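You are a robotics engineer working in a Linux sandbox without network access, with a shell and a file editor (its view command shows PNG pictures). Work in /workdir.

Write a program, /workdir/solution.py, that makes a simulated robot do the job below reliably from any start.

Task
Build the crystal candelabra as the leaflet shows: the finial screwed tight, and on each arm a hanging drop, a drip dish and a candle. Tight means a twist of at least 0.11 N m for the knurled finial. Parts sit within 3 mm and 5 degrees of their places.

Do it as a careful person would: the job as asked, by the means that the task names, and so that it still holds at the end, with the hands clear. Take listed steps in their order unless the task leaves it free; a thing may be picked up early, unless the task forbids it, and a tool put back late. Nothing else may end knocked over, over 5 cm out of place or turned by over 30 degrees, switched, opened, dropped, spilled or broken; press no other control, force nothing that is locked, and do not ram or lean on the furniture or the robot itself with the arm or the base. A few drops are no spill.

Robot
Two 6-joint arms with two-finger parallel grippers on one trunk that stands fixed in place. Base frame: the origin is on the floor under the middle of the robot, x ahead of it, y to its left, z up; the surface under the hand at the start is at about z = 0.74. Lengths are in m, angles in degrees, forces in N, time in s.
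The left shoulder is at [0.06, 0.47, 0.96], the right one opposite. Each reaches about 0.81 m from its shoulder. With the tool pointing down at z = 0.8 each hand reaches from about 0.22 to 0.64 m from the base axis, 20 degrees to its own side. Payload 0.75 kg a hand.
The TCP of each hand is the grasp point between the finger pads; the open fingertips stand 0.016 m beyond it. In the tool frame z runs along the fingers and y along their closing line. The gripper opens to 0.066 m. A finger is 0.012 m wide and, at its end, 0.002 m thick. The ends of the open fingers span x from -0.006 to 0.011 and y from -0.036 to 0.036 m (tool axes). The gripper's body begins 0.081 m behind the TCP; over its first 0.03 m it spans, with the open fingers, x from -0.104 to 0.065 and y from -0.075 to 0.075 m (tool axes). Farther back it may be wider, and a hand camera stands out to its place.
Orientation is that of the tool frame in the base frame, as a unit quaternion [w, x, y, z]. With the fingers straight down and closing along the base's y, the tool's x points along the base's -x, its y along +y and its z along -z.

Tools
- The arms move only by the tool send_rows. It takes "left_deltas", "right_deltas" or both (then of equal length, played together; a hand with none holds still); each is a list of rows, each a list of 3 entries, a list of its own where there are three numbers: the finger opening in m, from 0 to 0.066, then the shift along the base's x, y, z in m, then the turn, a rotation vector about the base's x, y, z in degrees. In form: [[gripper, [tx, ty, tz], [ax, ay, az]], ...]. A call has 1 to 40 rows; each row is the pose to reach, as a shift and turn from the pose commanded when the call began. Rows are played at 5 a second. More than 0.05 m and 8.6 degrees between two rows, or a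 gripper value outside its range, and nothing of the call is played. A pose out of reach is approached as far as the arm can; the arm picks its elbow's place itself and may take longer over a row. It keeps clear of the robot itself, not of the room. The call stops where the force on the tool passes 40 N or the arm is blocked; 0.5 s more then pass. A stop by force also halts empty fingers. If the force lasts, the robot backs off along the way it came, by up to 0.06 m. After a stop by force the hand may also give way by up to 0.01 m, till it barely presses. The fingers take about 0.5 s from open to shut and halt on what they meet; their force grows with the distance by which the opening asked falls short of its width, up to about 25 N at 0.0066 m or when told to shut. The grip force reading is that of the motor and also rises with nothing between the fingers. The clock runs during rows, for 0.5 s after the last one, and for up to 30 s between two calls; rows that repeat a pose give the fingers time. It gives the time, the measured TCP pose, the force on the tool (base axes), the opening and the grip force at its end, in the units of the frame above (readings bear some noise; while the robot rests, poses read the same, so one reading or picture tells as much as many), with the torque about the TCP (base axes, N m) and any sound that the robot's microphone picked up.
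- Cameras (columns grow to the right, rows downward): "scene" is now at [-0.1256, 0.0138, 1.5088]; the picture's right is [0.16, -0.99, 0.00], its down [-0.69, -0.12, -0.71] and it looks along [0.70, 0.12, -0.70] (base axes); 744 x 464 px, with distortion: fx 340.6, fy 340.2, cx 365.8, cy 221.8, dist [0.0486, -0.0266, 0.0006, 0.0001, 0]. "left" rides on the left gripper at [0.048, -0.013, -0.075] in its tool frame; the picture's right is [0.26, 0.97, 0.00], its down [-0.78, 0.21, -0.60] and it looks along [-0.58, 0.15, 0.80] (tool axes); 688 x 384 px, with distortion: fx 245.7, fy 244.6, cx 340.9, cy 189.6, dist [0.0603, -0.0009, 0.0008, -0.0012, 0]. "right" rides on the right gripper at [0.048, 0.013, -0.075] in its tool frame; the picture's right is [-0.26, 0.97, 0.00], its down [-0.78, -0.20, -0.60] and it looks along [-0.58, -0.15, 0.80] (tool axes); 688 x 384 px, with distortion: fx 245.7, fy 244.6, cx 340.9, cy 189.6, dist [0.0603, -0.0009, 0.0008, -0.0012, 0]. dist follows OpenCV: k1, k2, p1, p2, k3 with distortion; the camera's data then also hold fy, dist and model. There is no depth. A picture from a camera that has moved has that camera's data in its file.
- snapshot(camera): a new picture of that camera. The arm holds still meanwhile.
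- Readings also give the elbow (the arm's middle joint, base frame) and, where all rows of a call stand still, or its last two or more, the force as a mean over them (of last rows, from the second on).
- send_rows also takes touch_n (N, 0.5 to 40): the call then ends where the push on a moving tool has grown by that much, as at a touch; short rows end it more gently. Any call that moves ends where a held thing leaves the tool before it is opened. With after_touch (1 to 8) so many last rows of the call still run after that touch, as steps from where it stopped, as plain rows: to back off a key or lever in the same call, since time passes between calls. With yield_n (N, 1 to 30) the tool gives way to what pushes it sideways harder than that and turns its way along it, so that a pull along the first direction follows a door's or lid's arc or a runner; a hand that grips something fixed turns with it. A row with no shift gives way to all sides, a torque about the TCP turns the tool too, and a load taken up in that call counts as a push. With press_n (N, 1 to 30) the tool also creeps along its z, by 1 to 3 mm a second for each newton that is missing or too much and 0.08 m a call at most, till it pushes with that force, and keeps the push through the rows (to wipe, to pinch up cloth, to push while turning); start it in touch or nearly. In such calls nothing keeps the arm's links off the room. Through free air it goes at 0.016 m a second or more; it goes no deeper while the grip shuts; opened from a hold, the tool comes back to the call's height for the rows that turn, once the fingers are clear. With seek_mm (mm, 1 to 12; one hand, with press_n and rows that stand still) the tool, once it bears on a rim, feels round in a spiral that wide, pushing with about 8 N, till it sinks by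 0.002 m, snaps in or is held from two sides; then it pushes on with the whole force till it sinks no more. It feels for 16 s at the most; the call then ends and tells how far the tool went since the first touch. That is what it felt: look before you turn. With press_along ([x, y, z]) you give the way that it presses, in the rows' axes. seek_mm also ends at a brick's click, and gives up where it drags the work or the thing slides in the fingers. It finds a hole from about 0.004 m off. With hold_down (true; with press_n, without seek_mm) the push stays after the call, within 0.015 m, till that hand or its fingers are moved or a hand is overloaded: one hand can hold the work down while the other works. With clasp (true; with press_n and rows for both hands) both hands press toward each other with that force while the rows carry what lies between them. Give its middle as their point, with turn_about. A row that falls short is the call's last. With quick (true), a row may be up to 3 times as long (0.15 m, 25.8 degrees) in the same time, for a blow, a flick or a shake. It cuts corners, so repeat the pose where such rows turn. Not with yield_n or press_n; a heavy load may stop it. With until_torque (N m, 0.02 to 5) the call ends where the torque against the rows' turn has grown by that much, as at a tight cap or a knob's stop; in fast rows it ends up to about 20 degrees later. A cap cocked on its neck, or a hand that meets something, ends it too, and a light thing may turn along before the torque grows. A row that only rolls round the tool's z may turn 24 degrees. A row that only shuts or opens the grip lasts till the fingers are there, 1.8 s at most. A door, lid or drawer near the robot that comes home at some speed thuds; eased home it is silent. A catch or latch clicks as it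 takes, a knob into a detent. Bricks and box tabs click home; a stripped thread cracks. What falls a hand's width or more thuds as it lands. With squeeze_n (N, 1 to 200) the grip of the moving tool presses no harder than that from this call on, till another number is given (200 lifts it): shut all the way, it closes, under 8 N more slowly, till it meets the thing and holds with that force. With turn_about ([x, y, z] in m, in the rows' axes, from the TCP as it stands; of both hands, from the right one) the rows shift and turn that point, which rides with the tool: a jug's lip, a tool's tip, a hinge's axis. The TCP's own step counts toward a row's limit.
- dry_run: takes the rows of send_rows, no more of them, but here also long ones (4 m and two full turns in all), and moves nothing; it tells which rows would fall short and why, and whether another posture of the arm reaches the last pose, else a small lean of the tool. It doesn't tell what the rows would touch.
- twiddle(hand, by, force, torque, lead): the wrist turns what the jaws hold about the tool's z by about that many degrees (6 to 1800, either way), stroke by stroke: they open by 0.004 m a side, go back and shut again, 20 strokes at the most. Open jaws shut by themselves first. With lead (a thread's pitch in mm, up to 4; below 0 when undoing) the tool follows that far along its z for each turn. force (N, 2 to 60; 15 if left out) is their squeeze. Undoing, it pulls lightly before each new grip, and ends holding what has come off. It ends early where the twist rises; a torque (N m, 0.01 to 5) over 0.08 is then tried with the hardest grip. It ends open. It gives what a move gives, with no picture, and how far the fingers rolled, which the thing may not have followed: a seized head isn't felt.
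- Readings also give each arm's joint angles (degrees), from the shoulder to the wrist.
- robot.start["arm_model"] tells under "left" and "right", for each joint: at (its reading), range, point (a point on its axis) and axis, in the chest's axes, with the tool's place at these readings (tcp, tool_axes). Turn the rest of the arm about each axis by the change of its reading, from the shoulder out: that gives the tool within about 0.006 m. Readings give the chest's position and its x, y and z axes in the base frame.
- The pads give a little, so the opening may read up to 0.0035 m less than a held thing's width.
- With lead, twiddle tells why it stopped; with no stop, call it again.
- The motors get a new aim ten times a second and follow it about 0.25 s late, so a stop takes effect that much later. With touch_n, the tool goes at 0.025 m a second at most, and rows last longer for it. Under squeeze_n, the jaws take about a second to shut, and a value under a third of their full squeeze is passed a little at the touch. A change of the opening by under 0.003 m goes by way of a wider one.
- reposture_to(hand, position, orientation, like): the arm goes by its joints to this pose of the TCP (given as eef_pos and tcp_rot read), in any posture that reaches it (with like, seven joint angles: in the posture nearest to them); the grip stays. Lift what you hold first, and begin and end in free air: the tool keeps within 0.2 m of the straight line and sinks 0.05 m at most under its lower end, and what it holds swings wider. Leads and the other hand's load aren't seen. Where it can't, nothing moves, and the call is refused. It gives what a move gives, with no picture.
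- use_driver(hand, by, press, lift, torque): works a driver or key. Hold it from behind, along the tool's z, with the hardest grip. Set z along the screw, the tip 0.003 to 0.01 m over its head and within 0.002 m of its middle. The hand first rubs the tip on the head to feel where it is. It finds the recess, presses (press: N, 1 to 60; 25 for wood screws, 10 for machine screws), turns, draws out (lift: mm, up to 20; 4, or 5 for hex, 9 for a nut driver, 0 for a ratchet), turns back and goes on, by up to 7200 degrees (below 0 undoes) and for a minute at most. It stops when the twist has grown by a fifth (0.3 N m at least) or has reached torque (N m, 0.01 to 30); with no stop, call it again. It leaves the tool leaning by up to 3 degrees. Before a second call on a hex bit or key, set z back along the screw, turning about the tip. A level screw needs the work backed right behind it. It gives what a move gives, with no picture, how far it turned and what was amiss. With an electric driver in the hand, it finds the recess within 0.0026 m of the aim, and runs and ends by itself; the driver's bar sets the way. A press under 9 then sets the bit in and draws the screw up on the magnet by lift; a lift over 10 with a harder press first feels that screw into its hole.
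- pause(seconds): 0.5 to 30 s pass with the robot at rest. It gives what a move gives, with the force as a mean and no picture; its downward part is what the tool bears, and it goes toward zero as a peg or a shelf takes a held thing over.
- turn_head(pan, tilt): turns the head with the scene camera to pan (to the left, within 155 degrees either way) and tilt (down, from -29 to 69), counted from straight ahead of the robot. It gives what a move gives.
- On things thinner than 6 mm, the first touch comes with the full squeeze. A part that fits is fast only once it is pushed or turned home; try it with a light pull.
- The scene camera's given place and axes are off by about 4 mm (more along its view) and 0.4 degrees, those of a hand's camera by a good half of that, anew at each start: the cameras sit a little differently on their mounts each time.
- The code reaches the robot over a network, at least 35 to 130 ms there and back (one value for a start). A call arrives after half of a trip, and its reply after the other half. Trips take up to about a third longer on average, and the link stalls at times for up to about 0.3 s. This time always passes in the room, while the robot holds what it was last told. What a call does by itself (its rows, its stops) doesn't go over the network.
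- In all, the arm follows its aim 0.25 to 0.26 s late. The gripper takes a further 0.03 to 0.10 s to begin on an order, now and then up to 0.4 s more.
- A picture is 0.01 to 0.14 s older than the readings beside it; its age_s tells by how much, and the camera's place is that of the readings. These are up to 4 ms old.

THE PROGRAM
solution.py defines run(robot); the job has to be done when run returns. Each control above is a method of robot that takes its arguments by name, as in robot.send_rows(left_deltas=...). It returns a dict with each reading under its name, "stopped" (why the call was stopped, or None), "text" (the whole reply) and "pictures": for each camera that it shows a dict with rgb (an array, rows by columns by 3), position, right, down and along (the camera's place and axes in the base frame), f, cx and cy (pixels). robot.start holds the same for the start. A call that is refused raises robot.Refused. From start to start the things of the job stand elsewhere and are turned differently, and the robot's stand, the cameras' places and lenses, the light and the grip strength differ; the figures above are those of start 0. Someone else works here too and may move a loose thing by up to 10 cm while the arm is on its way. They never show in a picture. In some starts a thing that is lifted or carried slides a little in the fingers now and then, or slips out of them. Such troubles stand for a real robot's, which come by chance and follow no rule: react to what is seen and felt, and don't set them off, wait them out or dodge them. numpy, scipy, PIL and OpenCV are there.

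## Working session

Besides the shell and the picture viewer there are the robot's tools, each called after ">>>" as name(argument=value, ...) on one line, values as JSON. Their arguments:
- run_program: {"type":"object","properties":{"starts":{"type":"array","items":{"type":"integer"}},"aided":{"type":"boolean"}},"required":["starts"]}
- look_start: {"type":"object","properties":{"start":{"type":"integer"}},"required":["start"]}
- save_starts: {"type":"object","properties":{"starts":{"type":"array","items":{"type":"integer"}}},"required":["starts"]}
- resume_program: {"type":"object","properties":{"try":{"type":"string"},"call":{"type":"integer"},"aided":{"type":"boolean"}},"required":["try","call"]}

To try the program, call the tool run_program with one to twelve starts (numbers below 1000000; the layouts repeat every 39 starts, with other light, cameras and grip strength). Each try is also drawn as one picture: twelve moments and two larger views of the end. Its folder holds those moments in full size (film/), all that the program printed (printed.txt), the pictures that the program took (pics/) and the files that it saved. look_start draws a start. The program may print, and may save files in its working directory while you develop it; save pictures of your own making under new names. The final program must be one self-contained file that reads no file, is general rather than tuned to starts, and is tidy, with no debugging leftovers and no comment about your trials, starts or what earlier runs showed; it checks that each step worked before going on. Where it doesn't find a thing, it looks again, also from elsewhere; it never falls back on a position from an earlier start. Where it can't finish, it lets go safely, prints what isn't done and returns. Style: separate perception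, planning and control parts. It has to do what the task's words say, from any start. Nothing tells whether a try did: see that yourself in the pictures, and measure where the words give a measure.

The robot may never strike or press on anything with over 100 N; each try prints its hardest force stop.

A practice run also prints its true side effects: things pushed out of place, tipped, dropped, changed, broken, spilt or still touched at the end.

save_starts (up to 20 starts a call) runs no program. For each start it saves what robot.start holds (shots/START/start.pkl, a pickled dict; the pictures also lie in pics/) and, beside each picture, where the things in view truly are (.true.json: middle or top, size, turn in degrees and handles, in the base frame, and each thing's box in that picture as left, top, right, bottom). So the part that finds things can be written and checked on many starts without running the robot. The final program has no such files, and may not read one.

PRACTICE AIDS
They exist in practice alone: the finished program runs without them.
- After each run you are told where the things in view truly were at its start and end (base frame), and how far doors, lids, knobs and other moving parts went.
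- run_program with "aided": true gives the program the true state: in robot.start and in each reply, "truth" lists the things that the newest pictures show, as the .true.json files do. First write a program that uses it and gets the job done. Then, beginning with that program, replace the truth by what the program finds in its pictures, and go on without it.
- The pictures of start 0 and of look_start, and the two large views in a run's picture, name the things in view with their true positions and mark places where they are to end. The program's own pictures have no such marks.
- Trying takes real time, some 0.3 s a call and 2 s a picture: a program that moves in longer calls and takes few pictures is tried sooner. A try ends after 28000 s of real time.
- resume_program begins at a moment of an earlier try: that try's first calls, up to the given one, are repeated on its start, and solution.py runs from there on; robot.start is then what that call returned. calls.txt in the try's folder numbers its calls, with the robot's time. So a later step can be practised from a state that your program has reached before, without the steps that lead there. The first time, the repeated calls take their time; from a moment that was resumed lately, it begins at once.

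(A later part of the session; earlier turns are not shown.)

```bash
cd /workdir && cat -n src/80_job.py && cat -n src/32_world.py
```

```text
     1	
     2	
     3	# ======================================================================================================================
     4	# The job
     5	# ======================================================================================================================
     6	
     7	
     8	class Job:
     9	    """The leaflet's steps in their order. Each move is chosen anew from what is then known, so a setback undoes little."""
    10	    SETBACKS, MOVES = 16, 70  # allowed between two parts that get done
    11	    MENDINGS = 3  # allowed for one seat
    12	
    13	    def __init__(self, robot):
    14	        self.skills = Skills(robot)
    15	        self.world, self.planner = self.skills.world, self.skills.planner
    16	        self.known_seats, self.slides = {}, 0
    17	        self.passes = self.relays = 0  # hand-overs since the part was taken up, and times that it was set down again
    18	        self.site_ready = self.tight = self.checked = False
    19	
    20	    @property
    21	    def stand(self):
    22	        return self.world.all(STAND)[0]
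    23	
    24	    def seats(self, kind):
    25	        bases = [self.stand] if kind in (COLUMN, FINIAL, ARM) else [seat.part for seat in self.seats(ARM) if seat.part]
    26	        places = SOCKETS if kind is ARM else [SEATS[kind]]
    27	        return [seat for base in bases
    28	                for seat in self.known_seats.setdefault((kind, base), [Seat(kind, base, place) for place in places])]
    29	
    30	    def undone(self):
    31	        """How many parts of each kind are not known to sit right."""
    32	        counts = {kind: kind.count - sum(seat.done for seat in self.seats(kind)) if self.world.all(STAND) else kind.count
    33	                  for kind in PARTS}
    34	        counts[FINIAL] |= not self.tight
    35	        return {kind: count for kind, count in counts.items() if count}
    36	
    37	    def holder(self):
    38	        return next((hand for hand in self.skills.hands.values() if hand.load is not None), None)
    39	
    40	    def build(self):
    41	        least, moves, setbacks = np.inf, 0, 0
    42	        while self.undone() or not self.checked:
    43	            if sum(self.undone().values()) < least:
    44	                least, moves, setbacks, self.relays = sum(self.undone().values()), 0, 0, 0
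    45	            if moves == self.MOVES or setbacks == self.SETBACKS:
    46	                raise Setback("the next step failed too often")
    47	            moves += 1
    48	            try:
    49	                self.take_stock()
    50	                self.move()
    51	            except (Setback, np.linalg.LinAlgError) as setback:
    52	                print(f"Trying again, as {setback}.")
    53	                setbacks += 1
    54	                for hand in self.skills.hands.values():
    55	                    hand.troubles += 1
    56	
    57	    def take_stock(self):
    58	        """Notices parts that have left a hand or a seat and things that were moved, and looks for lost ones."""
    59	        for hand in self.skills.hands.values():
    60	            if hand.load is not None and hand.limb.opening < hand.width - 0.002:
    61	                self.skills.check_load(hand)
    62	        if self.stand.misses:
    63	            self.skills.find_stand_again(self.stand)
    64	            self.planner.site, self.site_ready = None, False
    65	        for body in self.planner.loose(*PARTS):
    66	            if body.misses > 1:
    67	                self.skills.forget(body)
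    68	        if self.skills.lost_at and self.holder() is None:
    69	            self.skills.hunt([])
    70	        if self.planner.site is None:
    71	            self.planner.site = self.planner.stand_goal(self.stand)
    72	
    73	    def move(self):
    74	        if not self.site_ready:
    75	            self.prepare_site()
    76	        elif self.undone():
    77	            self.work_on(next(iter(self.undone())))
    78	        else:
    79	            self.check_all()
    80	
    81	    def prepare_site(self):
    82	        """One move toward having the stand where the hands reach all round it, with no parts lying under its arms."""
    83	        planner, stand = self.planner, self.stand
    84	        if self.slides > 5 or length((planner.site - stand.frame)[:2, 3]) < 0.009:
    85	            planner.site = stand.frame
    86	        obstacles = planner.in_the_way(stand, planner.site) or planner.overshadowed()
    87	        if planner.site is stand.frame and not obstacles:
    88	            self.site_ready = True
    89	        elif self.holder() is not None:
    90	            self.skills.set_down(self.holder())
    91	        elif obstacles := obstacles or planner.hindrances(lambda solids: min_cost(planner.stand_holds(stand, solids)), [stand]):
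    92	            self.fetch(obstacles[:1], [])
    93	        else:
    94	            self.slides += 1
    95	            self.skills.slide_stand(stand, planner.site, planner.stand_holds(stand, planner.solids()))
    96	
    97	    def work_on(self, kind):
    98	        """One move toward getting a kind of part mounted."""
    99	        hand, free = self.holder(), [seat for seat in self.seats(kind) if seat.part is None]
   100	        doubtful = [seat for seat in self.seats(kind) if seat.part is not None and not seat.done]
   101	        if hand is not None and hand.load.kind is kind and free and hand.load.misses <= 3:
   102	            self.deliver(hand, free)
   103	        elif hand is not None:
   104	            self.skills.set_down(hand)
   105	        elif doubtful:
   106	            self.settle(doubtful[0])
   107	        elif not free:
   108	            self.skills.screw(self.seats(FINIAL)[0])
   109	            self.tight = True
   110	        elif self.planner.loose(kind):
   111	            self.fetch(self.planner.loose(kind), free)
   112	        else:
   113	            self.skills.hunt([])
   114	            if not self.planner.loose(kind):
   115	                raise Setback(f"no loose {kind.name} was in sight")
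   116	
   117	    def fetch(self, bodies, seats):
   118	        """Takes up one of these parts, or first one that is in their way; before that, makes sure how they lie."""
   119	        hindrances = all(body.sure for body in bodies) and self.planner.hindering(bodies)
   120	        if hindrances:
   121	            bodies, seats = hindrances[-1:], []
   122	        if all(body.sure for body in bodies):
   123	            self.passes = 0
   124	            self.skills.take(bodies, seats)
   125	        else:
   126	            self.skills.examine(next(body for body in bodies if not body.sure))
   127	
   128	    def deliver(self, hand, seats):
   129	        """Puts the held part in, or changes the grasp on it by a hand-over or by way of the table, whichever is cheapest."""
   130	        planner, limb, body = self.planner, hand.limb, hand.load
   131	        choices = planner.deliveries(limb, body, hand.grasp, seats)
   132	        direct = choices[0].cost + 1.5 * hand.troubles if choices else np.inf
   133	        passing, plan = HANDOVER_COST - 1 + 1.5 * self.passes, None
   134	        if direct > passing + 2:
   135	            worth = planner.worth(body.kind, seats, planner.solids(limb), 1)[planner.other(limb)]
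   136	            plan = planner.handover(limb, body, worth) if direct > passing + 1 + worth.min() or not choices else None
   137	        passing += plan[0].cost if plan else np.inf
   138	        places = planner.resting_places(limb, body, seats) if min(direct, passing) > RELAY_COST + 3 * self.relays else []
   139	        if places and places[0].cost + 2 + 3 * self.relays < min(direct, passing):
   140	            self.relays += 1
   141	            self.skills.set_down(hand, places)
   142	        elif passing < direct:
   143	            self.passes += 1
   144	            self.skills.pass_on(hand, *plan)
   145	        else:
   146	            self.skills.put(hand, choices)
   147	
   148	    def settle(self, seat):
   149	        """Looks again at a part that was not seen to sit right, and works it in again if need be."""
   150	        if self.skills.confirm(seat) or seat.kind is FINIAL and not self.tight:
   151	            seat.done = True
   152	        elif seat.mendings == self.MENDINGS:
   153	            print(f"A {seat.kind.name} goes in no farther; it may not sit quite right.")
   154	            seat.done = True
   155	        elif seat.kind is FINIAL:
   156	            seat.mendings, seat.done, self.tight = seat.mendings + 1, True, False
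   157	        else:
   158	            above = self.seats(PARTS[PARTS.index(seat.kind) + 1]) if seat.kind in (COLUMN, ARM, DISH) else []
   159	            self.skills.mend(seat, not any(other.part for other in above))
   160	
   161	    def check_all(self):
   162	        """A last look round the candelabra; whatever does not show where it belongs gets a closer one."""
   163	        for arm in [seat.part for seat in self.seats(ARM)]:
   164	            seats = [seat for kind in PARTS for seat in self.seats(kind) if arm in (seat.base, seat.part)]
   165	            self.skills.inspect(apply(arm.frame, SEATS[DISH][:3, 3]), 0.22, 2, [], *[seat.part for seat in seats])
   166	            for seat in seats:
   167	                seat.done = seat.mendings == self.MENDINGS or seat.filled and not seat.part.misses
   168	        self.checked = True
   169	
   170	    def wind_up(self):
   171	        """Sets down what is still held, and takes both hands clear."""
   172	        for _ in range(4):
   173	            with suppress(Setback):
   174	                if self.holder() is not None:
   175	                    self.skills.set_down(self.holder())
   176	        with suppress(Setback):
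   177	            self.skills.park(*self.skills.hands.values())
   178	
   179	
   180	def run(robot):
   181	    job = Job(robot)
   182	    try:
   183	        job.skills.hunt([job.skills.wake()])
   184	        job.build()
   185	        print("The candelabra is built.")
   186	    except Setback as setback:
   187	        print(f"Stopped, as {setback}. Not done:", ", ".join(f"{count} x {kind.name}" for kind, count in job.undone().items()))
   188	    job.wind_up()
     1	
     2	
     3	# ======================================================================================================================
     4	# Perception: one estimate of the arms' errors, the cameras' mounts and the places of all things
     5	# ======================================================================================================================
     6	
     7	
     8	def spread_of(shift, turn):
     9	    """A 6 x 6 covariance from standard deviations in mm and degrees, each one value or three."""
    10	    return np.diag(np.r_[np.broadcast_to(shift, 3) * MM, np.radians(np.broadcast_to(turn, 3))] ** 2)
    11	
    12	
    13	def turned_spread(spread, turn):
    14	    both = np.kron(np.eye(2), turn)
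    15	    return both @ spread @ both.T
    16	
    17	
    18	def lever(offset):
    19	    """Carries a small shift and turn to a point at that offset."""
    20	    return np.block([[np.eye(3), -skew(offset)], [np.zeros((3, 3)), np.eye(3)]])
    21	
    22	
    23	@dataclass(eq=False)
    24	class Body:
    25	    """A thing or a camera, placed on its parent: another body, a limb, or the room if None."""
    26	    kind: Kind
    27	    local: np.ndarray
    28	    parent: object = None
    29	    slots: slice = None
    30	    misses: int = 0  # pictures in a row that should have shown it there and did not
    31	    sure: bool = False  # whether it is certain which way round it lies
    32	
    33	    @property
    34	    def frame(self):
    35	        return self.local if self.parent is None else self.parent.frame @ self.local
    36	
    37	    @property
    38	    def middle(self):
    39	        return apply(self.frame, self.kind.mesh.middle)
    40	
    41	    @property
    42	    def root(self):
    43	        return self.parent.root if isinstance(self.parent, Body) else self.parent or self
    44	
    45	    def correct(self, error):
    46	        self.local = nudged(self.local, error)
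    47	
    48	    def motion(self, point, size):
    49	        """How the estimate's errors shift and turn this body, taken at a point: a 6 x size matrix."""
    50	        rows = np.zeros((6, size)) if self.parent is None else self.parent.motion(point, size)
    51	        axes = np.eye(3) if self.parent is None else self.parent.frame[:3, :3]
    52	        rows[:, self.slots] = lever(point - self.frame[:3, 3]) @ np.kron(np.eye(2), axes)
    53	        return rows
    54	
    55	
    56	class Limb:
    57	    """An arm as it truly stands: its readings, the joints' zero errors, its base's shift and a little play."""
    58	    PLAY = spread_of(0.5, 0.15)
    59	    SPREAD = block_diag(np.diag(np.radians([1.0, 0.4, 0.5, 3.2, 1.8, 1.5]) ** 2), 0.005 ** 2 * np.eye(3), PLAY)
    60	
    61	    def __init__(self, side, joints, opening):
    62	        self.side, self.joints, self.opening = side, joints, opening
    63	        self.zeros, self.base, self.play, self.slots = np.zeros(6), np.zeros(3), np.zeros(6), None
    64	
    65	    @property
    66	    def frame(self):
    67	        return nudged(self.linkage(self.joints)[0], self.play)
    68	
    69	    def linkage(self, joints):
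    70	        tools, elbows = linkage(self.side, joints + self.zeros)
    71	        return shifted(tools, self.base), elbows + self.base
    72	
    73	    def joints_for(self, tools):
    74	        """The readings at which the tool is truly at these frames, and their room to the limits."""
    75	        joints = joints_for(self.side, pose(tools[..., :3, 3] - self.base - self.play[:3],
    76	                                            rotation(-self.play[3:]) @ tools[..., :3, :3]))[0]
    77	        bend = joints[..., 2] - STRETCHED
    78	        return joints - self.zeros, np.min([joint_room(joints - self.zeros), bend, 0.6 * bend], axis=0)
    79	
    80	    def spheres(self, joints, opening):
    81	        """The centres and radii of spheres over gripper and forearm, for an array of postures."""
    82	        tools, elbows = self.linkage(joints)
    83	        hand = hand_spheres(opening)
    84	        centres = apply(tools, hand[:, :3])
    85	        forearm = centres[..., -1:, :] + (elbows[..., None, :] - centres[..., -1:, :]) * np.linspace(0.13, 1, 7)[:, None]
    86	        return np.concatenate([centres, forearm], axis=-2), np.r_[hand[:, 3], [0.04] * 7]
    87	
    88	    def correct(self, error):
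    89	        self.zeros, self.base, self.play = self.zeros + np.degrees(error[:6]), self.base + error[6:9], self.play + error[9:]
    90	
    91	    def motion(self, point, size):
    92	        tools = self.linkage(self.joints + np.r_[np.zeros((1, 6)), 0.01 * np.eye(6)])[0]
    93	        by_joint = np.array([difference(tool, tools[0]) for tool in tools[1:]]).T / np.radians(0.01)
    94	        rows = np.zeros((6, size))
    95	        rows[:, self.slots] = lever(point - tools[0, :3, 3]) @ np.c_[by_joint, np.eye(6)[:, :3], np.eye(6)]
    96	        return rows
    97	
    98	
    99	def finger_mesh(opening, margin=0.0):
   100	    """Both fingers in the tool frame; with a margin, also their knuckles."""
   101	    def section(z):
   102	        x0, x1, y0, y1 = np.array(finger_section(z * MM)) / MM + np.array([-1, 1, -0.4, 1]) * margin
   103	        return [(x1, y1, z), (x0, y0 + 0.45 * (y1 - y0), z), (x0, y0, z), (x1, y0, z)]
   104	    pieces = [skin([section(-55), section(14.2 + margin), np.mean(section(14.2 + margin), axis=0) + np.zeros((4, 3))], SHADE)]
   105	    if margin:
   106	        pieces.append(box((-20, 26), (4, 35), (-70, -35), SHADE))
   107	    pieces = [(vertices + [0, opening / MM / 2, 0], faces, material) for vertices, faces, material in pieces]
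   108	    return Mesh(*pieces, *[(vertices * [1, -1, 1], faces[:, ::-1], material) for vertices, faces, material in pieces])
   109	
   110	
   111	class World:
   112	    """A Kalman filter over limbs, cameras and things, fed with model fits in pictures."""
   113	
   114	    def __init__(self, postures):
   115	        self.covariance = np.zeros((0, 0))
   116	        self.nodes, self.bodies, self.cameras = [], [], {}
   117	        self.limbs = {side: self.enrol(Limb(side, *postures[side]), Limb.SPREAD) for side in SIDES}
   118	
   119	    def enrol(self, node, spread):
   120	        node.slots = slice(len(self.covariance), len(self.covariance) + len(spread))
   121	        self.covariance = block_diag(self.covariance, spread)
   122	        self.nodes.append(node)
   123	        return node
   124	
   125	    def mount_camera(self, name, local):
   126	        spread = spread_of(4.5, 0.45) if name == "scene" else spread_of(2.0, 0.25)
   127	        self.cameras[name] = self.enrol(Body(None, local, self.limbs.get(name)), spread)
   128	
   129	    def add(self, kind, frame, spread):
   130	        self.bodies.append(self.enrol(Body(kind, frame), spread))
   131	        return self.bodies[-1]
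   132	
   133	    def remove(self, body):
   134	        for child in [other for other in self.bodies if other.parent is body]:
   135	            self.attach(child, None)
   136	        self.bodies.remove(body)
   137	
   138	    def held_by(self, limb):
   139	        return next((body for body in self.bodies if body.parent is limb), None)
   140	
   141	    def all(self, *kinds):
   142	        return [body for body in self.bodies if body.kind in kinds]
   143	
   144	    def missing(self, kind):
   145	        return kind.count - len(self.all(kind))
   146	
   147	    def crowded(self, kind, frame):
   148	        """Whether a part at this frame would be inside another part or the table."""
   149	        points = apply(frame, kind.core)
   150	        return points[:, 2].min() < TABLE - 0.005 or any(
   151	            (body.kind.distance(apply(inverse(body.frame), points)) < 0.002).mean() > 0.15 for body in self.all(STAND, *PARTS))
   152	
   153	    def floor(self, points):
   154	        """The height of table or board under each point."""
   155	        on_board = [(np.abs(apply(inverse(board.frame), points)[..., :2]) < BOARD_HALF).all(-1)
   156	                    for board in self.all(ARM_BOARD, CANDLE_BOARD)]
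   157	        return np.where(np.any(on_board, axis=0), BOARD_TOP, TABLE)
   158	
   159	    def on_the_table(self, points):
   160	        """Whether points are surely over the table: within the reach of both boards, front to back and side to side."""
   161	        corners = [apply(board.frame, board.kind.mesh.vertices)[:, :2] for board in self.all(ARM_BOARD, CANDLE_BOARD)]
   162	        low, high = np.array([each.min(0) for each in corners]), np.array([each.max(0) for each in corners])
   163	        return ((points[..., :2] > (low[:, 0].max(), low[:, 1].min())) & (points[..., :2] < (high[:, 0].min(), high[:, 1].max()))).all(-1)
   164	
   165	    def near_the_work(self, points):
   166	        corners = np.concatenate([apply(body.frame, body.kind.mesh.vertices) for body in self.all(STAND, ARM_BOARD, CANDLE_BOARD)])
   167	        return ((points > corners.min(0) - 0.24) & (points < corners.max(0) + 0.24)).all(-1)
   168	
   169	    def relative_motion(self, node, reference, point):
   170	        size = len(self.covariance)
   171	        return node.motion(point, size) - (0 if reference is None else reference.motion(point, size))
   172	
   173	    def fuse(self, rows, information, pull, floor):
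   174	        shared = self.covariance @ rows.T
   175	        gain = shared @ np.linalg.inv(np.eye(len(rows)) + information @ (rows @ shared + floor))
   176	        error = gain @ pull
   177	        self.covariance -= gain @ information @ shared.T
   178	        self.covariance = (self.covariance + self.covariance.T) / 2
   179	        for node in self.nodes:
   180	            node.correct(error[node.slots])
   181	
   182	    def loosen(self, body, spread):
   183	        """The body may have moved on its parent by that much, in the room's axes and about its middle."""
   184	        axes = np.eye(3) if body.parent is None else body.parent.frame[:3, :3]
   185	        carry = lever(body.frame[:3, 3] - body.middle)
   186	        self.covariance[body.slots, body.slots] += turned_spread(carry @ spread @ carry.T, axes.T)
   187	
   188	    @staticmethod
   189	    def play(body, pivot, spread):
   190	        """The spread of a movement of the body, given at a pivot frame and in its axes, as loosen takes it."""
   191	        carry = lever(body.middle - pivot[:3, 3])
   192	        return carry @ turned_spread(spread, pivot[:3, :3]) @ carry.T
   193	
   194	    def grip(self, limb, body, grasp):
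   195	        """The shutting fingers have drawn the gripped stretch into their middle plane, and now carry the body."""
   196	        self.attach(body, limb)
   197	        self.loosen(body, self.play(body, limb.frame @ pose(PAD), spread_of([0.6, 2.5, 0.6], [3, 1.5, 2.5])))
   198	        spot, closing = apply(body.frame @ grasp.frame, PAD), limb.frame[:3, 1]
   199	        axis = body.frame[:3, :3] @ grasp.axis
   200	        rows = block_diag(closing, np.cross(axis, closing)) @ self.relative_motion(body, limb, spot)
   201	        information = np.diag([0.0004 ** -2, 0.02 ** -2])
   202	        self.fuse(rows, information, information @ [closing @ (limb.frame[:3, 3] - spot), -closing @ axis], 0)
   203	
   204	    def place(self, body, local, spread, pivot=np.zeros(3)):
   205	        """Forgets what was known of the body's place on its parent: it is now here, within a spread about a point of it."""
   206	        body.local, carry = local, lever(-pivot)
   207	        self.covariance[body.slots] = self.covariance[:, body.slots] = 0
   208	        self.covariance[body.slots, body.slots] = turned_spread(carry @ spread @ carry.T, local[:3, :3])
   209	
   210	    def attach(self, body, parent):
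   211	        """From now on the body moves with this parent."""
   212	        frame, base = body.frame, np.eye(4) if parent is None else parent.frame
   213	        change = np.eye(len(self.covariance))
   214	        change[body.slots] = np.kron(np.eye(2), base[:3, :3].T) @ self.relative_motion(body, parent, frame[:3, 3])
   215	        self.covariance = change @ self.covariance @ change.T
   216	        body.parent, body.local = parent, inverse(base) @ frame
   217	
   218	    def set_postures(self, postures):
   219	        """New readings; what was known of an arm's play fades with the way that it has gone."""
   220	        for side, (joints, opening) in postures.items():
   221	            limb = self.limbs[side]
   222	            kept = np.exp(-np.abs(joints - limb.joints).max() / 30)
   223	            play = slice(limb.slots.stop - 6, limb.slots.stop)
   224	            self.covariance[play] *= kept
   225	            self.covariance[:, play] *= kept
   226	            self.covariance[play, play] += (1 - kept ** 2) * Limb.PLAY
   227	            limb.joints, limb.opening, limb.play = joints, opening, kept * limb.play
   228	
   229	    def postures(self):
   230	        return {side: (limb.joints, limb.opening) for side, limb in self.limbs.items()}
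   231	
   232	    def view(self, picture, without=()):
   233	        """The picture with the camera and the things where they are now believed to have been."""
   234	        camera = self.cameras[picture.camera]
   235	        solids = [(body, body.kind.mesh, body.frame) for body in self.bodies if body not in without]
   236	        balls, frame = [], camera.local
   237	        for side, (joints, opening) in picture.postures.items():
   238	            limb = self.limbs[side]
   239	            tool = limb.frame if np.array_equal(joints, limb.joints) else limb.linkage(joints)[0]
   240	            if camera.parent is limb:
   241	                frame = tool @ camera.local
   242	                solids.append((limb, finger_mesh(opening, 1.2), tool))
   243	            else:
   244	                balls.append(np.c_[limb.spheres(joints, opening)])
   245	        return View(picture, frame, solids, np.concatenate(balls))
   246	
   247	    def measure(self, view, body, slack):
   248	        """Fits a body that may have moved by the slack, and learns from the fit if it is sound."""
   249	        camera, radius = self.cameras[view.picture.camera], body.kind.mesh.radius
   250	        view.frame, view.to_camera = camera.frame, inverse(camera.frame)
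   251	        sight = body.middle - view.frame[:3, 3]
   252	        floor = turned_spread(spread_of(length(sight) * np.array([0.8, 0.8, 1.5 + 0.25 / radius]), 0.012 / radius),
   253	                              aligning(Z, sight))
   254	        rows = self.relative_motion(body, camera, body.middle)
   255	        spread = rows @ self.covariance @ rows.T + 4 * floor
   256	        fit = fit_model(body.kind, body.frame, spread + slack, [view], body)
   257	        if fit is not None and fit.sound:
   258	            if fit.step @ fit.information @ np.linalg.solve(np.eye(6) + spread @ fit.information, fit.step) > 12:
   259	                self.loosen(body, slack)
   260	            self.fuse(rows, fit.information, fit.pull, floor + np.diag((0.03 * fit.step) ** 2))
   261	            view.screens[body] = view.facets(body.kind.mesh, body.frame)
   262	        return fit
   263	
   264	    def observe(self, picture, slacks={}):
   265	        """Learns from a fresh picture: from the things that show most first, and from those with a slack last."""
   266	        view = self.view(picture)
   267	        shown = {body: len(view.outline(body.kind.mesh, body.frame, body, 1)) for body in self.bodies if body in view.screens
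   268	                 and (picture.camera == "scene" or length(body.middle - view.frame[:3, 3]) - body.kind.mesh.radius < 0.36)}
   269	        for body in sorted(shown, key=lambda body: (body in slacks, -shown[body])):
   270	            fit = self.measure(view, body, slacks.get(body, np.zeros((6, 6))))
   271	            if not (fit and fit.sound) and body in slacks:
   272	                fit = self.measure(view, body, 12 * slacks[body])
   273	            if fit and fit.sound:
   274	                body.misses = 0
   275	                picture.made_out.add(body)
   276	            elif fit and fit.amiss:
   277	                body.misses += 1
   278	        return picture
   279	
   280	    def observe_fingers(self, picture):
   281	        """The fingers' outline tells where the camera sits on its hand."""
   282	        camera = self.cameras[picture.camera]
   283	        fingers = Kind("fingers", finger_mesh(camera.parent.opening), round=False)
   284	        knuckles = [(None, Mesh(box((-20, 26), (-80, 80), (-70, -33), SHADE)), camera.parent.frame)]
   285	        rows = self.relative_motion(camera.parent, camera, apply(camera.parent.frame, fingers.mesh.middle))
   286	        floor = spread_of(0.4, 0.2)
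   287	        fit = fit_model(fingers, camera.parent.frame, rows @ self.covariance @ rows.T + floor,
   288	                        [View(picture, camera.frame, knuckles)], fingers)
   289	        if fit is not None and fit.support > 0.35:
   290	            self.fuse(rows, fit.information, fit.pull, floor)
   291	        return fit
```

```bash
cd /workdir && cat -n src/40_finding.py && cat -n src/60_control.py
```

```text
     1	
     2	
     3	# ======================================================================================================================
     4	# Perception: finding things
     5	# ======================================================================================================================
     6	
     7	LAYERS = TABLE + CELL * np.arange(0.5, 42)
     8	
     9	
    10	def find_boards(view):
    11	    """The two blue boards, as (kind, frame); the one with more blocks in the right places is the candle board."""
    12	    warmth = view.picture.warmth
    13	    blue = ramp(np.percentile(warmth, 1) - warmth, -0.2, -0.1)
    14	    plan = view.from_above(blue, BOARD_TOP) > 0.5
    15	    count, labels, stats, _ = cv2.connectedComponentsWithStats(ndimage.binary_opening(plan, iterations=2).astype(np.uint8))
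    16	    frames = []
    17	    for label in 1 + np.argsort(-stats[1:, cv2.CC_STAT_AREA])[:2]:
    18	        corners = cv2.boxPoints(cv2.minAreaRect(np.argwhere(labels == label).astype(np.float32))) * CELL + PLAN_CORNER
    19	        short, long = sorted([corners[1] - corners[0], corners[2] - corners[1]], key=length)
    20	        if abs(length(short) - 0.24) < 0.05 and abs(length(long) - 0.32) < 0.06:
    21	            frames.append(pose((*corners.mean(0), TABLE), about(Z, wrapped(heading(long), 180) - 90)))
    22	    if len(frames) < 2:
    23	        return []
    24	    blocks = np.array([holder[:3, 3] + 0.015 * Z for kind in (DROP, CANDLE) for holder in HOLDERS[kind]])
    25	    frames.sort(key=lambda frame: sample(blue, view.pixels(apply(frame, blocks))[None]).mean())
    26	    return list(zip((CANDLE_BOARD, ARM_BOARD), frames))
    27	
    28	
    29	def find_leaflet(view):
    30	    """The frame at the middle of the leaflet's lower edge, with z up the card: where paper meets the table."""
    31	    grid = lambda ys, zs: np.array(list(itertools.product([0], ys, zs)))
    32	    across, lean = np.linspace(-0.95, 0.95, 16) * LEAFLET_HALF, about(Y, LEAFLET_LEAN)
    33	    face = grid(across, [0.006, 0.016, 0.03]) @ lean.T
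    34	    around = np.r_[grid(across, [0.006, 0.016]) @ about(Y, -90).T,
    35	                   grid(np.array([-1.15, -1.06, 1.06, 1.15]) * LEAFLET_HALF, [0.01, 0.03, 0.05]) @ lean.T]
    36	    places = np.array(list(itertools.product(np.arange(0.5, 0.86, 0.008), np.arange(-0.25, 0.36, 0.02), [TABLE])))
    37	    frames = pose(places[:, None], turns_about(2, np.arange(-18, 19, 3))).reshape(-1, 4, 4)
    38	    warmth = view.picture.warmth
    39	    wood = np.percentile(view.from_above(warmth, TABLE)[100:200, 150:350], 70)
    40	    paper = ramp(wood - warmth, 0.04, 0.16) * ramp(warmth, -0.15, -0.05) * (1 - view.picture.cues[SHADE])
    41	    on, off = (sample(paper, view.pixels(apply(frames, points))).mean(1) for points in (face, around))
    42	    return frames[np.argmax(on - off)] @ pose(turn=lean)
    43	
    44	
    45	def find_stand(view):
    46	    """The place on the table where the stand's outline matches best."""
    47	    steps = np.array(list(itertools.product(*[np.arange(-0.05, 0.05, 0.004)] * 2, [0])))
    48	    options = []
    49	    for x, y in itertools.product(np.arange(0.3, 0.71, 0.1), np.arange(-0.4, 0.51, 0.1)):
    50	        line = view.outline(STAND.mesh, pose((x, y, TABLE)))
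    51	        if len(line) > 30:
    52	            places = steps + (x, y, TABLE)
    53	            scores = view.likeness(line, view.pixels(places[:, None] + line.points)) / len(line)
    54	            options.append((scores.max(), places[scores.argmax()]))
    55	    return pose(max(options, key=lambda option: option[0])[1])
    56	
    57	
    58	def socket_turn(views, stand):
    59	    """By how much the stand must be turned for its sockets to lie on the dark spots of the hub, and how dark they are."""
    60	    turns = np.arange(-60, 60, 2.0)
    61	    spots = np.concatenate([apply(socket, np.outer([-0.003, 0, 0.003], X)) for socket in SOCKETS])
    62	    points = apply(stand.frame @ pose(turn=turns_about(2, turns)), spots)
    63	    darkness = np.zeros(len(turns))
    64	    for view in views:
    65	        pixels = view.pixels(points)
    66	        depths = apply(view.to_camera, points)[..., 2]
    67	        seen = view.picture.shows(pixels) & ~view.hidden(pixels.reshape(-1, 2), depths.ravel(), np.zeros((0, 3, 3)),
    68	                                                         stand).reshape(depths.shape)
    69	        if seen.mean() > 0.5:
    70	            light = sample(view.picture.lab[..., 0], pixels)
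    71	            darkness += (seen * (1 - light / np.median(light[seen]))).mean(1)
    72	    return turns[darkness.argmax()], darkness.max()
    73	
    74	
    75	def arms_turn(view, stand, arms):
    76	    """By how much the stand must be turned for the arms on it to match the picture."""
    77	    def score(turn):
    78	        frames = [stand.frame @ pose(turn=about(Z, turn)) @ arm.local for arm in arms]
    79	        lines = [view.outline(ARM.mesh, frame, arm) for frame, arm in zip(frames, arms)]
    80	        return sum(view.likeness(line, line.pixels[None])[0] for line in lines if len(line))
    81	    half = 60 if len(arms) == 3 else 180
    82	    return max(np.arange(-half, half, 2.0), key=score)
    83	
    84	
    85	@dataclass
    86	class Verdict:
    87	    weight: float  # above zero if the part may well be there, and the higher the more edges it explains
    88	    merit: float  # from 0 to 1
    89	    fit: Fit
    90	
    91	
    92	class Search:
    93	    """Finds loose parts: colours in several pictures vote for cells over the table, and edges decide on the poses."""
    94	
    95	    def __init__(self, world, pictures, without=()):
    96	        self.world, self.views = world, [world.view(picture, without) for picture in pictures]
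    97	        self.free = [view.picture.valid.astype(np.uint8) for view in self.views]
    98	        for view, free in zip(self.views, self.free):
    99	            pixels = np.moveaxis(np.indices(free.shape)[::-1], 0, -1)
   100	            free[view.picture.rays(pixels) @ view.frame[2, :3] > 0] = 0
   101	            for screen in view.screens.values():
   102	                self.explain(free, *screen)
   103	            for ball in view.balls[view.balls[:, 2] > 0.02]:
   104	                cv2.circle(free, view.picture.project(ball[:3]).astype(int).tolist(),
   105	                           int(view.picture.focal[0] * ball[3] / ball[2]), 0, -1)
   106	
   107	    @staticmethod
   108	    def explain(free, facets, materials):
   109	        """Takes the pixels of a known thing out of the vote; parts may lie on the boards."""
   110	        for corners in np.rint(np.clip(facets[materials != BLUE, :, :2], -3e4, 3e4)).astype(np.int32):
   111	            cv2.fillConvexPoly(free, corners, 0)
   112	
   113	    def votes(self, material):
   114	        """For each cell, from -1 to 1, how well the pictures agree that it holds an unknown thing of this material."""
   115	        total = np.zeros((len(LAYERS),) + PLAN_SHAPE + (2,), np.float32)
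   116	        for view, free in zip(self.views, self.free):
   117	            cue = view.picture.likely(material)
   118	            image = np.dstack([2 * cue - 1, np.ones_like(cue)]) * cv2.erode(free, np.ones((3, 3), np.uint8))[..., None]
   119	            for layer, height in zip(total, LAYERS):
   120	                layer += view.from_above(image, height)
   121	        return total[..., 0] / (total[..., 1] + 1.2)
   122	
   123	    def spots(self, votes, most=8):
   124	        """The middles of the densest clusters of votes."""
   125	        cells = np.pad(np.maximum(votes - 0.15, 0), [(0, -size % 3) for size in votes.shape])
   126	        density = ndimage.gaussian_filter(cells.reshape(-1, 3, cells.shape[1] // 3, 3, cells.shape[2] // 3, 3).mean((1, 3, 5)), 0.7)
   127	        peaks = np.argwhere((density == ndimage.maximum_filter(density, 3)) & (density > 0.012))
   128	        peaks = peaks[np.argsort(-density[tuple(peaks.T)])]
   129	        places = np.roll(3 * peaks + 1, -1, axis=1) * CELL + (*PLAN_CORNER, LAYERS[0])
   130	        return places[self.world.near_the_work(places)][:most]
   131	
   132	    def rested(self, kind, frames):
   133	        """Round parts come to lie on what is under them."""
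   134	        points = apply(frames, kind.shell)
   135	        return shifted(frames, np.multiply.outer((self.world.floor(points) - points[..., 2]).max(-1), Z)) if kind.round else frames
   136	
   137	    def lookalikes(self, kind, frame):
   138	        """Other ways round in which a round part may lie where it seems to be: end for end, and upright."""
   139	        turns = np.array([frame[:3, :3] @ about(X, 180), np.eye(3)])
   140	        frames = pose(apply(frame, kind.mesh.middle) - turns @ kind.mesh.middle, turns)
   141	        return [frames[0], self.rested(kind, frames[1])] if kind.round else []
   142	
   143	    def proposals(self, kind):
   144	        """Poses that put the part's body into the votes, the best first."""
   145	        votes = self.votes(kind.material)
   146	        spots, core, random = self.spots(votes), kind.core, np.random.default_rng(0)
   147	        if not len(spots):
   148	            return []
   149	
   150	        def score(frames):
   151	            points = apply(frames, core)
   152	            cells = np.rint((points - (*PLAN_CORNER, LAYERS[0])) / CELL).astype(int)
   153	            cells = np.clip(np.roll(cells, 1, axis=-1), 0, np.array(votes.shape) - 1)
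   154	            return np.where(points[..., 2] < TABLE - 0.002, -1, votes[tuple(np.moveaxis(cells, -1, 0))]).mean(-1)
   155	
   156	        turns = kind.resting_turns
   157	        thickest = core[(np.linalg.norm(core - core[:, None], axis=-1) < 0.016).sum(1).argmax()]
   158	        frames = self.rested(kind, pose(spots[:, None] - turns @ thickest, turns).reshape(-1, 4, 4))
   159	        frames = distinct(kind, frames[np.argsort(-score(frames))[:400]], 0.012, 40)
   160	        for size in np.geomspace(1, 0.2, 10):
   161	            steps = random.normal(size=(len(frames), 30, 6)) * size * np.r_[[0.005] * 3, kind.wobble]
   162	            steps[:, 0] = 0
   163	            spins = Rotation.from_rotvec(steps[..., 3:].reshape(-1, 3)).as_matrix().reshape(len(frames), -1, 3, 3)
   164	            turns = spins @ frames[:, None, :3, :3]
   165	            middles = apply(frames, kind.mesh.middle[None])
   166	            trials = self.rested(kind, pose(middles + steps[..., :3] - turns @ kind.mesh.middle, turns))
   167	            frames = trials[np.arange(len(frames)), score(trials).argmax(1)]
   168	        scores = score(frames)
   169	        order = np.argsort(-scores)
   170	        return list(distinct(kind, frames[order[scores[order] > -0.15]], 0.012, 10))
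   171	
   172	    def verdict(self, kind, guess, spread):
   173	        """The fit from this guess in the nearest views, and how good it is."""
   174	        middle = apply(guess, kind.mesh.middle)
   175	        views = sorted(self.views, key=lambda view: length(view.frame[:3, 3] - middle) - view.picture.shows(view.pixels(middle)))
   176	        fit = fit_model(kind, guess, spread, views[:5])
   177	        if fit is None:
   178	            return Verdict(-1, 0, None)
   179	        points = apply(fit.frame, kind.shell)
   180	        afloat = ramp(abs((points[:, 2] - self.world.floor(points)).min()), 0.003, 0.008)
   181	        odd = afloat + kind.round * (fit.frame[2, 2] < -0.7)
   182	        merit = fit.support * fit.colour ** 0.7 * fit.points / (fit.points + 5) * 0.85 ** odd
   183	        return Verdict((merit - 0.4) * fit.points ** 0.3, merit, fit)
   184	
   185	    def ranked(self, kind, guesses):
   186	        verdicts = [self.verdict(kind, guess, spread_of(2.5, 0.15 / kind.mesh.radius)) for guess in guesses]
   187	        return sorted([verdict for verdict in verdicts if verdict.weight > 0], key=lambda verdict: -verdict.weight)
   188	
   189	    def move(self, body, fit):
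   190	        base = np.eye(4) if body.parent is None else body.parent.frame
   191	        self.world.place(body, inverse(base) @ fit.frame, spread_of(0.01, 0.01))
   192	        self.world.loosen(body, spread_of(2.5, 0.06 / body.kind.mesh.radius) + 4 * np.linalg.inv(
   193	            fit.information + np.linalg.inv(spread_of(5, 5))))
   194	
   195	    def accept(self, kind, fit, sure=False):
   196	        if self.world.missing(kind) and not self.world.crowded(kind, fit.frame):
   197	            body = self.world.add(kind, fit.frame, np.eye(6))
   198	            body.sure = sure
   199	            self.move(body, fit)
   200	            for view, free in zip(self.views, self.free):
   201	                if view.may_show(kind.mesh, fit.frame):
   202	                    view.screens[body] = view.facets(kind.mesh, fit.frame)
   203	                    self.explain(free, *view.screens[body])
   204	
   205	    def in_holders(self, kind):
   206	        for board in self.world.all(ARM_BOARD if kind is ARM else CANDLE_BOARD):
   207	            for holder in HOLDERS[kind]:
   208	                verdict = self.verdict(kind, board.frame @ holder, spread_of([2, 2, 1], 2))
   209	                if verdict.merit > 0.4:
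   210	                    self.accept(kind, verdict.fit, True)
   211	
   212	    def anywhere(self, kind, enough):
   213	        """Takes the fits that explain the most edges first, and tries again with what is left."""
   214	        wanted = None
   215	        while 0 < self.world.missing(kind) != wanted:
   216	            wanted = self.world.missing(kind)
   217	            verdicts = self.ranked(kind, self.proposals(kind))
   218	            verdicts += self.ranked(kind, [frame for verdict in verdicts[:4] for frame in self.lookalikes(kind, verdict.fit.frame)])
   219	            for verdict in sorted(verdicts, key=lambda verdict: -verdict.weight):
   220	                if verdict.merit > enough:
   221	                    self.accept(kind, verdict.fit)
   222	
   223	    def reconsider(self, body, guesses):
   224	        """Moves a known part to a better fit, if one of the guesses leads to one; tells whether it fits anywhere."""
   225	        verdicts = self.ranked(body.kind, [body.frame, *guesses])
   226	        if verdicts and len(distinct(body.kind, np.array([body.frame, verdicts[0].fit.frame]), 0.006, 2)) == 2:
   227	            self.move(body, verdicts[0].fit)
   228	        if verdicts:
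   229	            body.misses = 0
   230	        return bool(verdicts)
   231	
   232	    def reconsider_loose(self, body):
   233	        near = [frame for frame in self.proposals(body.kind) if length(apply(frame, body.kind.mesh.middle) - body.middle) < 0.03]
   234	        return self.reconsider(body, near + self.lookalikes(body.kind, body.frame))
   235	
   236	    def unexplained(self):
   237	        """Spots that have the colour of a missing part."""
   238	        materials = {kind.material for kind in PARTS if self.world.missing(kind)}
   239	        return [spot for material in sorted(materials) for spot in self.spots(self.votes(material), 3)]
   240	
   241	    def run(self, enough):
   242	        for kind in HOLDERS:
   243	            if self.world.missing(kind):
   244	                self.in_holders(kind)
   245	        for kind in (ARM, COLUMN, DISH, FINIAL, DROP, CANDLE):
   246	            self.anywhere(kind, enough)
   247	
   248	
   249	def distinct(kind, frames, apart, most):
   250	    """The frames, without those that put the part much where an earlier one does."""
   251	    marks = apply(frames, kind.mesh.middle + kind.mesh.radius * (np.array([Z, -Z]) if kind.round else np.r_[np.eye(3), [-X]]))
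   252	    chosen, free = [], np.ones(len(frames), bool)
   253	    while free.any() and len(chosen) < most:
   254	        chosen.append(free.argmax())
   255	        free &= np.linalg.norm(marks - marks[chosen[-1]], axis=-1).max(1) > apart
   256	    return frames[chosen]
     1	
     2	
     3	# ======================================================================================================================
     4	# Control
     5	# ======================================================================================================================
     6	
     7	
     8	class Setback(Exception):
     9	    """A step did not work out; the job looks again and tries anew."""
    10	
    11	
    12	def tool_reading(reply, side):
    13	    return pose(reply[f"{side}_eef_pos"], Rotation.from_quat(np.roll(reply[f"{side}_tcp_rot"], -1)).as_matrix())
    14	
    15	
    16	def posture_reading(reply, side):
    17	    return joints_for(side, tool_reading(reply, side))[0], reply[f"{side}_opening"]
    18	
    19	
    20	class Hand:
    21	    """Moves one arm along joint paths and to precise frames, and works its gripper."""
    22	
    23	    def __init__(self, rig, side):
    24	        self.rig, self.side, self.limb = rig, side, rig.world.limbs[side]
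    25	        self.command, self.opening = self.limb.joints, WIDE_OPEN
    26	        self.grasp, self.width = None, 0.0  # how the fingers last shut on something, and their opening then
    27	        self.troubles = 0  # setbacks with what they hold
    28	        start = rig.robot.start
    29	        rig.world.mount_camera(side, inverse(tool_reading(start, side)) @ given_frame(start["pictures"][side]))
    30	
    31	    @property
    32	    def load(self):
    33	        return self.rig.world.held_by(self.limb)
    34	
    35	    def aim(self, joints, directions=0):
    36	        """The command at which the joints come to rest here, when they arrive in these directions."""
    37	        return joints + lead(self.side, joints, directions, self.load.kind.weight if self.load else 0)
    38	
    39	    def play(self, commands, **options):
    40	        """Sends joint commands as rows; returns why the robot stopped, or None."""
    41	        frames, reason = list(forward(self.side, np.array(commands))), None
    42	        while frames and reason is None:
    43	            origin, rows = forward(self.side, self.command), []
    44	            while frames and len(rows) < 40 and (not rows or length(rows[-1][2]) < 140):
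    45	                step = difference(frames.pop(0), origin)
    46	                rows.append([float(self.opening), step[:3].tolist(), np.degrees(step[3:]).tolist()])
    47	            reply = self.rig.call("send_rows", **{f"{self.side}_deltas": rows}, **options)
    48	            self.command, reason = commands[-len(frames) - 1], reply["stopped"]
    49	            if reason is not None or "commanded pose is now" in reply["text"]:
    50	                self.jump(self.aim(self.limb.joints))
    51	        return reason
    52	
    53	    def jump(self, joints):
    54	        """Goes through free air by an absolute command, after which the command is known for sure."""
    55	        tool, self.command = forward(self.side, joints), self.limb.joints
    56	        self.rig.call("reposture_to", hand=self.side, position=tool[:3, 3].tolist(), like=np.insert(joints, 2, 0).tolist(),
    57	                      orientation=np.roll(Rotation.from_matrix(tool[:3, :3]).as_quat(), 1).tolist())
    58	        self.command = joints
    59	
    60	    def drive(self, commands):
    61	        reason = self.play(commands)
    62	        if reason is not None:
    63	            raise Setback(f"the {self.side} arm stopped: {reason}")
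    64	
    65	    def follow(self, path, pace=0.035):
    66	        """Leads the joints through the postures, at most pace metres a row, allowing for their friction."""
    67	        last, commands, directions = self.limb.joints, [self.command], np.zeros(6)
    68	        for goal in path:
    69	            way = np.where(np.abs(goal - last) > 0.01, np.sign(goal - last), directions)
    70	            if (way != directions).any():
    71	                commands += between(self.side, commands[-1], self.aim(last, 0.8 * way), 0.04)
    72	            commands += between(self.side, self.aim(last, way), self.aim(goal, way), pace)
    73	            last, directions = goal, way
    74	        self.drive(commands[1:] + commands[-1:] * 2 + [self.aim(last)])
    75	
    76	    def postures(self, tools):
    77	        """The postures that take the true tool through these close-lying frames."""
    78	        path, room = self.limb.joints_for(np.array(tools))
    79	        if room.min() < -3.5 or np.abs(np.diff(np.r_[[self.limb.joints], path], axis=0)).max() > 30:
    80	            raise Setback(f"the {self.side} arm cannot reach along the line")
    81	        return path
    82	
    83	    def slide(self, tool, pace=0.008):
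    84	        """Moves the true tool along a straight line to this frame."""
    85	        start = self.limb.frame
    86	        step = difference(tool, start)
    87	        count = 1 + int(max(length(step[:3]) / 0.016, length(step[3:]) / 0.1))
    88	        self.follow(self.postures([nudged(start, step * k / count) for k in range(1, count + 1)]), pace)
    89	
    90	    def miss(self, tool, point=PAD):
    91	        """How far a point of the tool is from where it would be with the tool at that frame."""
    92	        return apply(self.limb.frame, point) - apply(tool, point)
    93	
    94	    def settle(self, tool, tolerance, point=PAD, loose=np.zeros(3)):
    95	        """Brings a point of the tool to its place; errors along the loose direction count less."""
    96	        for _ in range(2):
    97	            error = self.miss(tool, point)
    98	            if length(error - 0.7 * loose * (error @ loose)) < tolerance and length(difference(self.limb.frame, tool)[3:]) < 0.014:
    99	                return
   100	            self.slide(tool)
   101	
   102	    def press(self, tools, point, forces):
   103	        """Leads the tool through close-lying frames while a point of its load pushes with a force at each."""
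   104	        path = self.postures([turned_about(tool, rotation(np.cross(tool[:3, :3] @ (point - PAD), force) / PAD_STIFFNESS),
   105	                                           apply(tool, PAD)) for tool, force in zip(tools, forces)])
   106	        strains = np.array([strain(self.side, joints, point, force) for joints, force in zip(path, forces)])
   107	        ways = np.clip(np.gradient(np.r_[[self.limb.joints], path + strains], axis=0)[1:] / 0.04, -1, 1)
   108	        commands = [self.aim(joints, way) + extra for joints, way, extra in zip(path, ways, strains)]
   109	        steps = zip([self.command] + commands, commands + commands[-1:])
   110	        self.drive([row for start, goal in steps for row in between(self.side, start, goal, 0.02)])
   111	
   112	    def haul(self, tool, force):
   113	        """Draws a heavy thing toward this tool frame, with a force to spare for its friction; True if the arm stopped."""
   114	        goal = self.postures([tool])[0]
   115	        command = self.aim(goal, np.clip((goal - self.limb.joints) / 0.3, -1, 1)) + strain(self.side, goal, PAD, force)
   116	        return self.play(between(self.side, self.command, command, 0.007)) is not None
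   117	
   118	    def roll(self, degrees, pace=8, **options):
   119	        """Turns the wrist alone, clockwise as the hand sees it; returns why it stopped early, or None."""
   120	        turns = np.linspace(0, degrees * handedness(self.side), int(abs(degrees) / pace) + 2)[1:]
   121	        return self.play(list(self.command + np.outer(turns, np.eye(6)[5])), **options)
   122	
   123	    def rest(self):
   124	        """Takes the pull off the joints, so that nothing springs when the fingers open."""
   125	        self.play(between(self.side, self.command, self.aim(self.limb.joints), 0.02))
   126	
   127	    def grip(self, opening, **options):
   128	        self.opening = opening
   129	        self.play([self.command] * 2, **options)
   130	
   131	
   132	def between(side, start, goal, pace):
   133	    """Postures from start to goal, so close that the tool moves at most pace metres and 6 degrees between two."""
   134	    frames = forward(side, np.linspace(start, goal, 9))
   135	    steps = np.array([difference(b, a) for a, b in zip(frames, frames[1:])])
   136	    rows = 8 * max(np.linalg.norm(steps[:, :3], axis=1).max() / pace, np.linalg.norm(steps[:, 3:], axis=1).max() / 0.1,
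   137	                   np.abs(goal - start).max() / 80)
   138	    return list(np.linspace(start, goal, int(np.ceil(rows)) + 1)[1:]) or [goal]
   139	
   140	
   141	class Rig:
   142	    """The robot's calls, with every reading passed on to the world estimate."""
   143	
   144	    def __init__(self, robot):
   145	        self.robot = robot
   146	        self.world = World({side: posture_reading(robot.start, side) for side in SIDES})
   147	        self.hands = {side: Hand(self, side) for side in SIDES}
   148	
   149	    def call(self, name, **arguments):
   150	        try:
   151	            reply = getattr(self.robot, name)(**arguments)
   152	        except self.robot.Refused as refusal:
   153	            raise Setback(f"the robot refused a move ({refusal})") from refusal
   154	        self.world.set_postures({side: posture_reading(reply, side) for side in SIDES})
   155	        return reply
   156	
   157	    def picture(self, camera):
   158	        data = self.robot.snapshot(camera=camera)["pictures"][camera]
   159	        if camera not in self.world.cameras:
   160	            self.world.mount_camera(camera, given_frame(data))
   161	        return Picture(camera, data, self.world.postures())
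```

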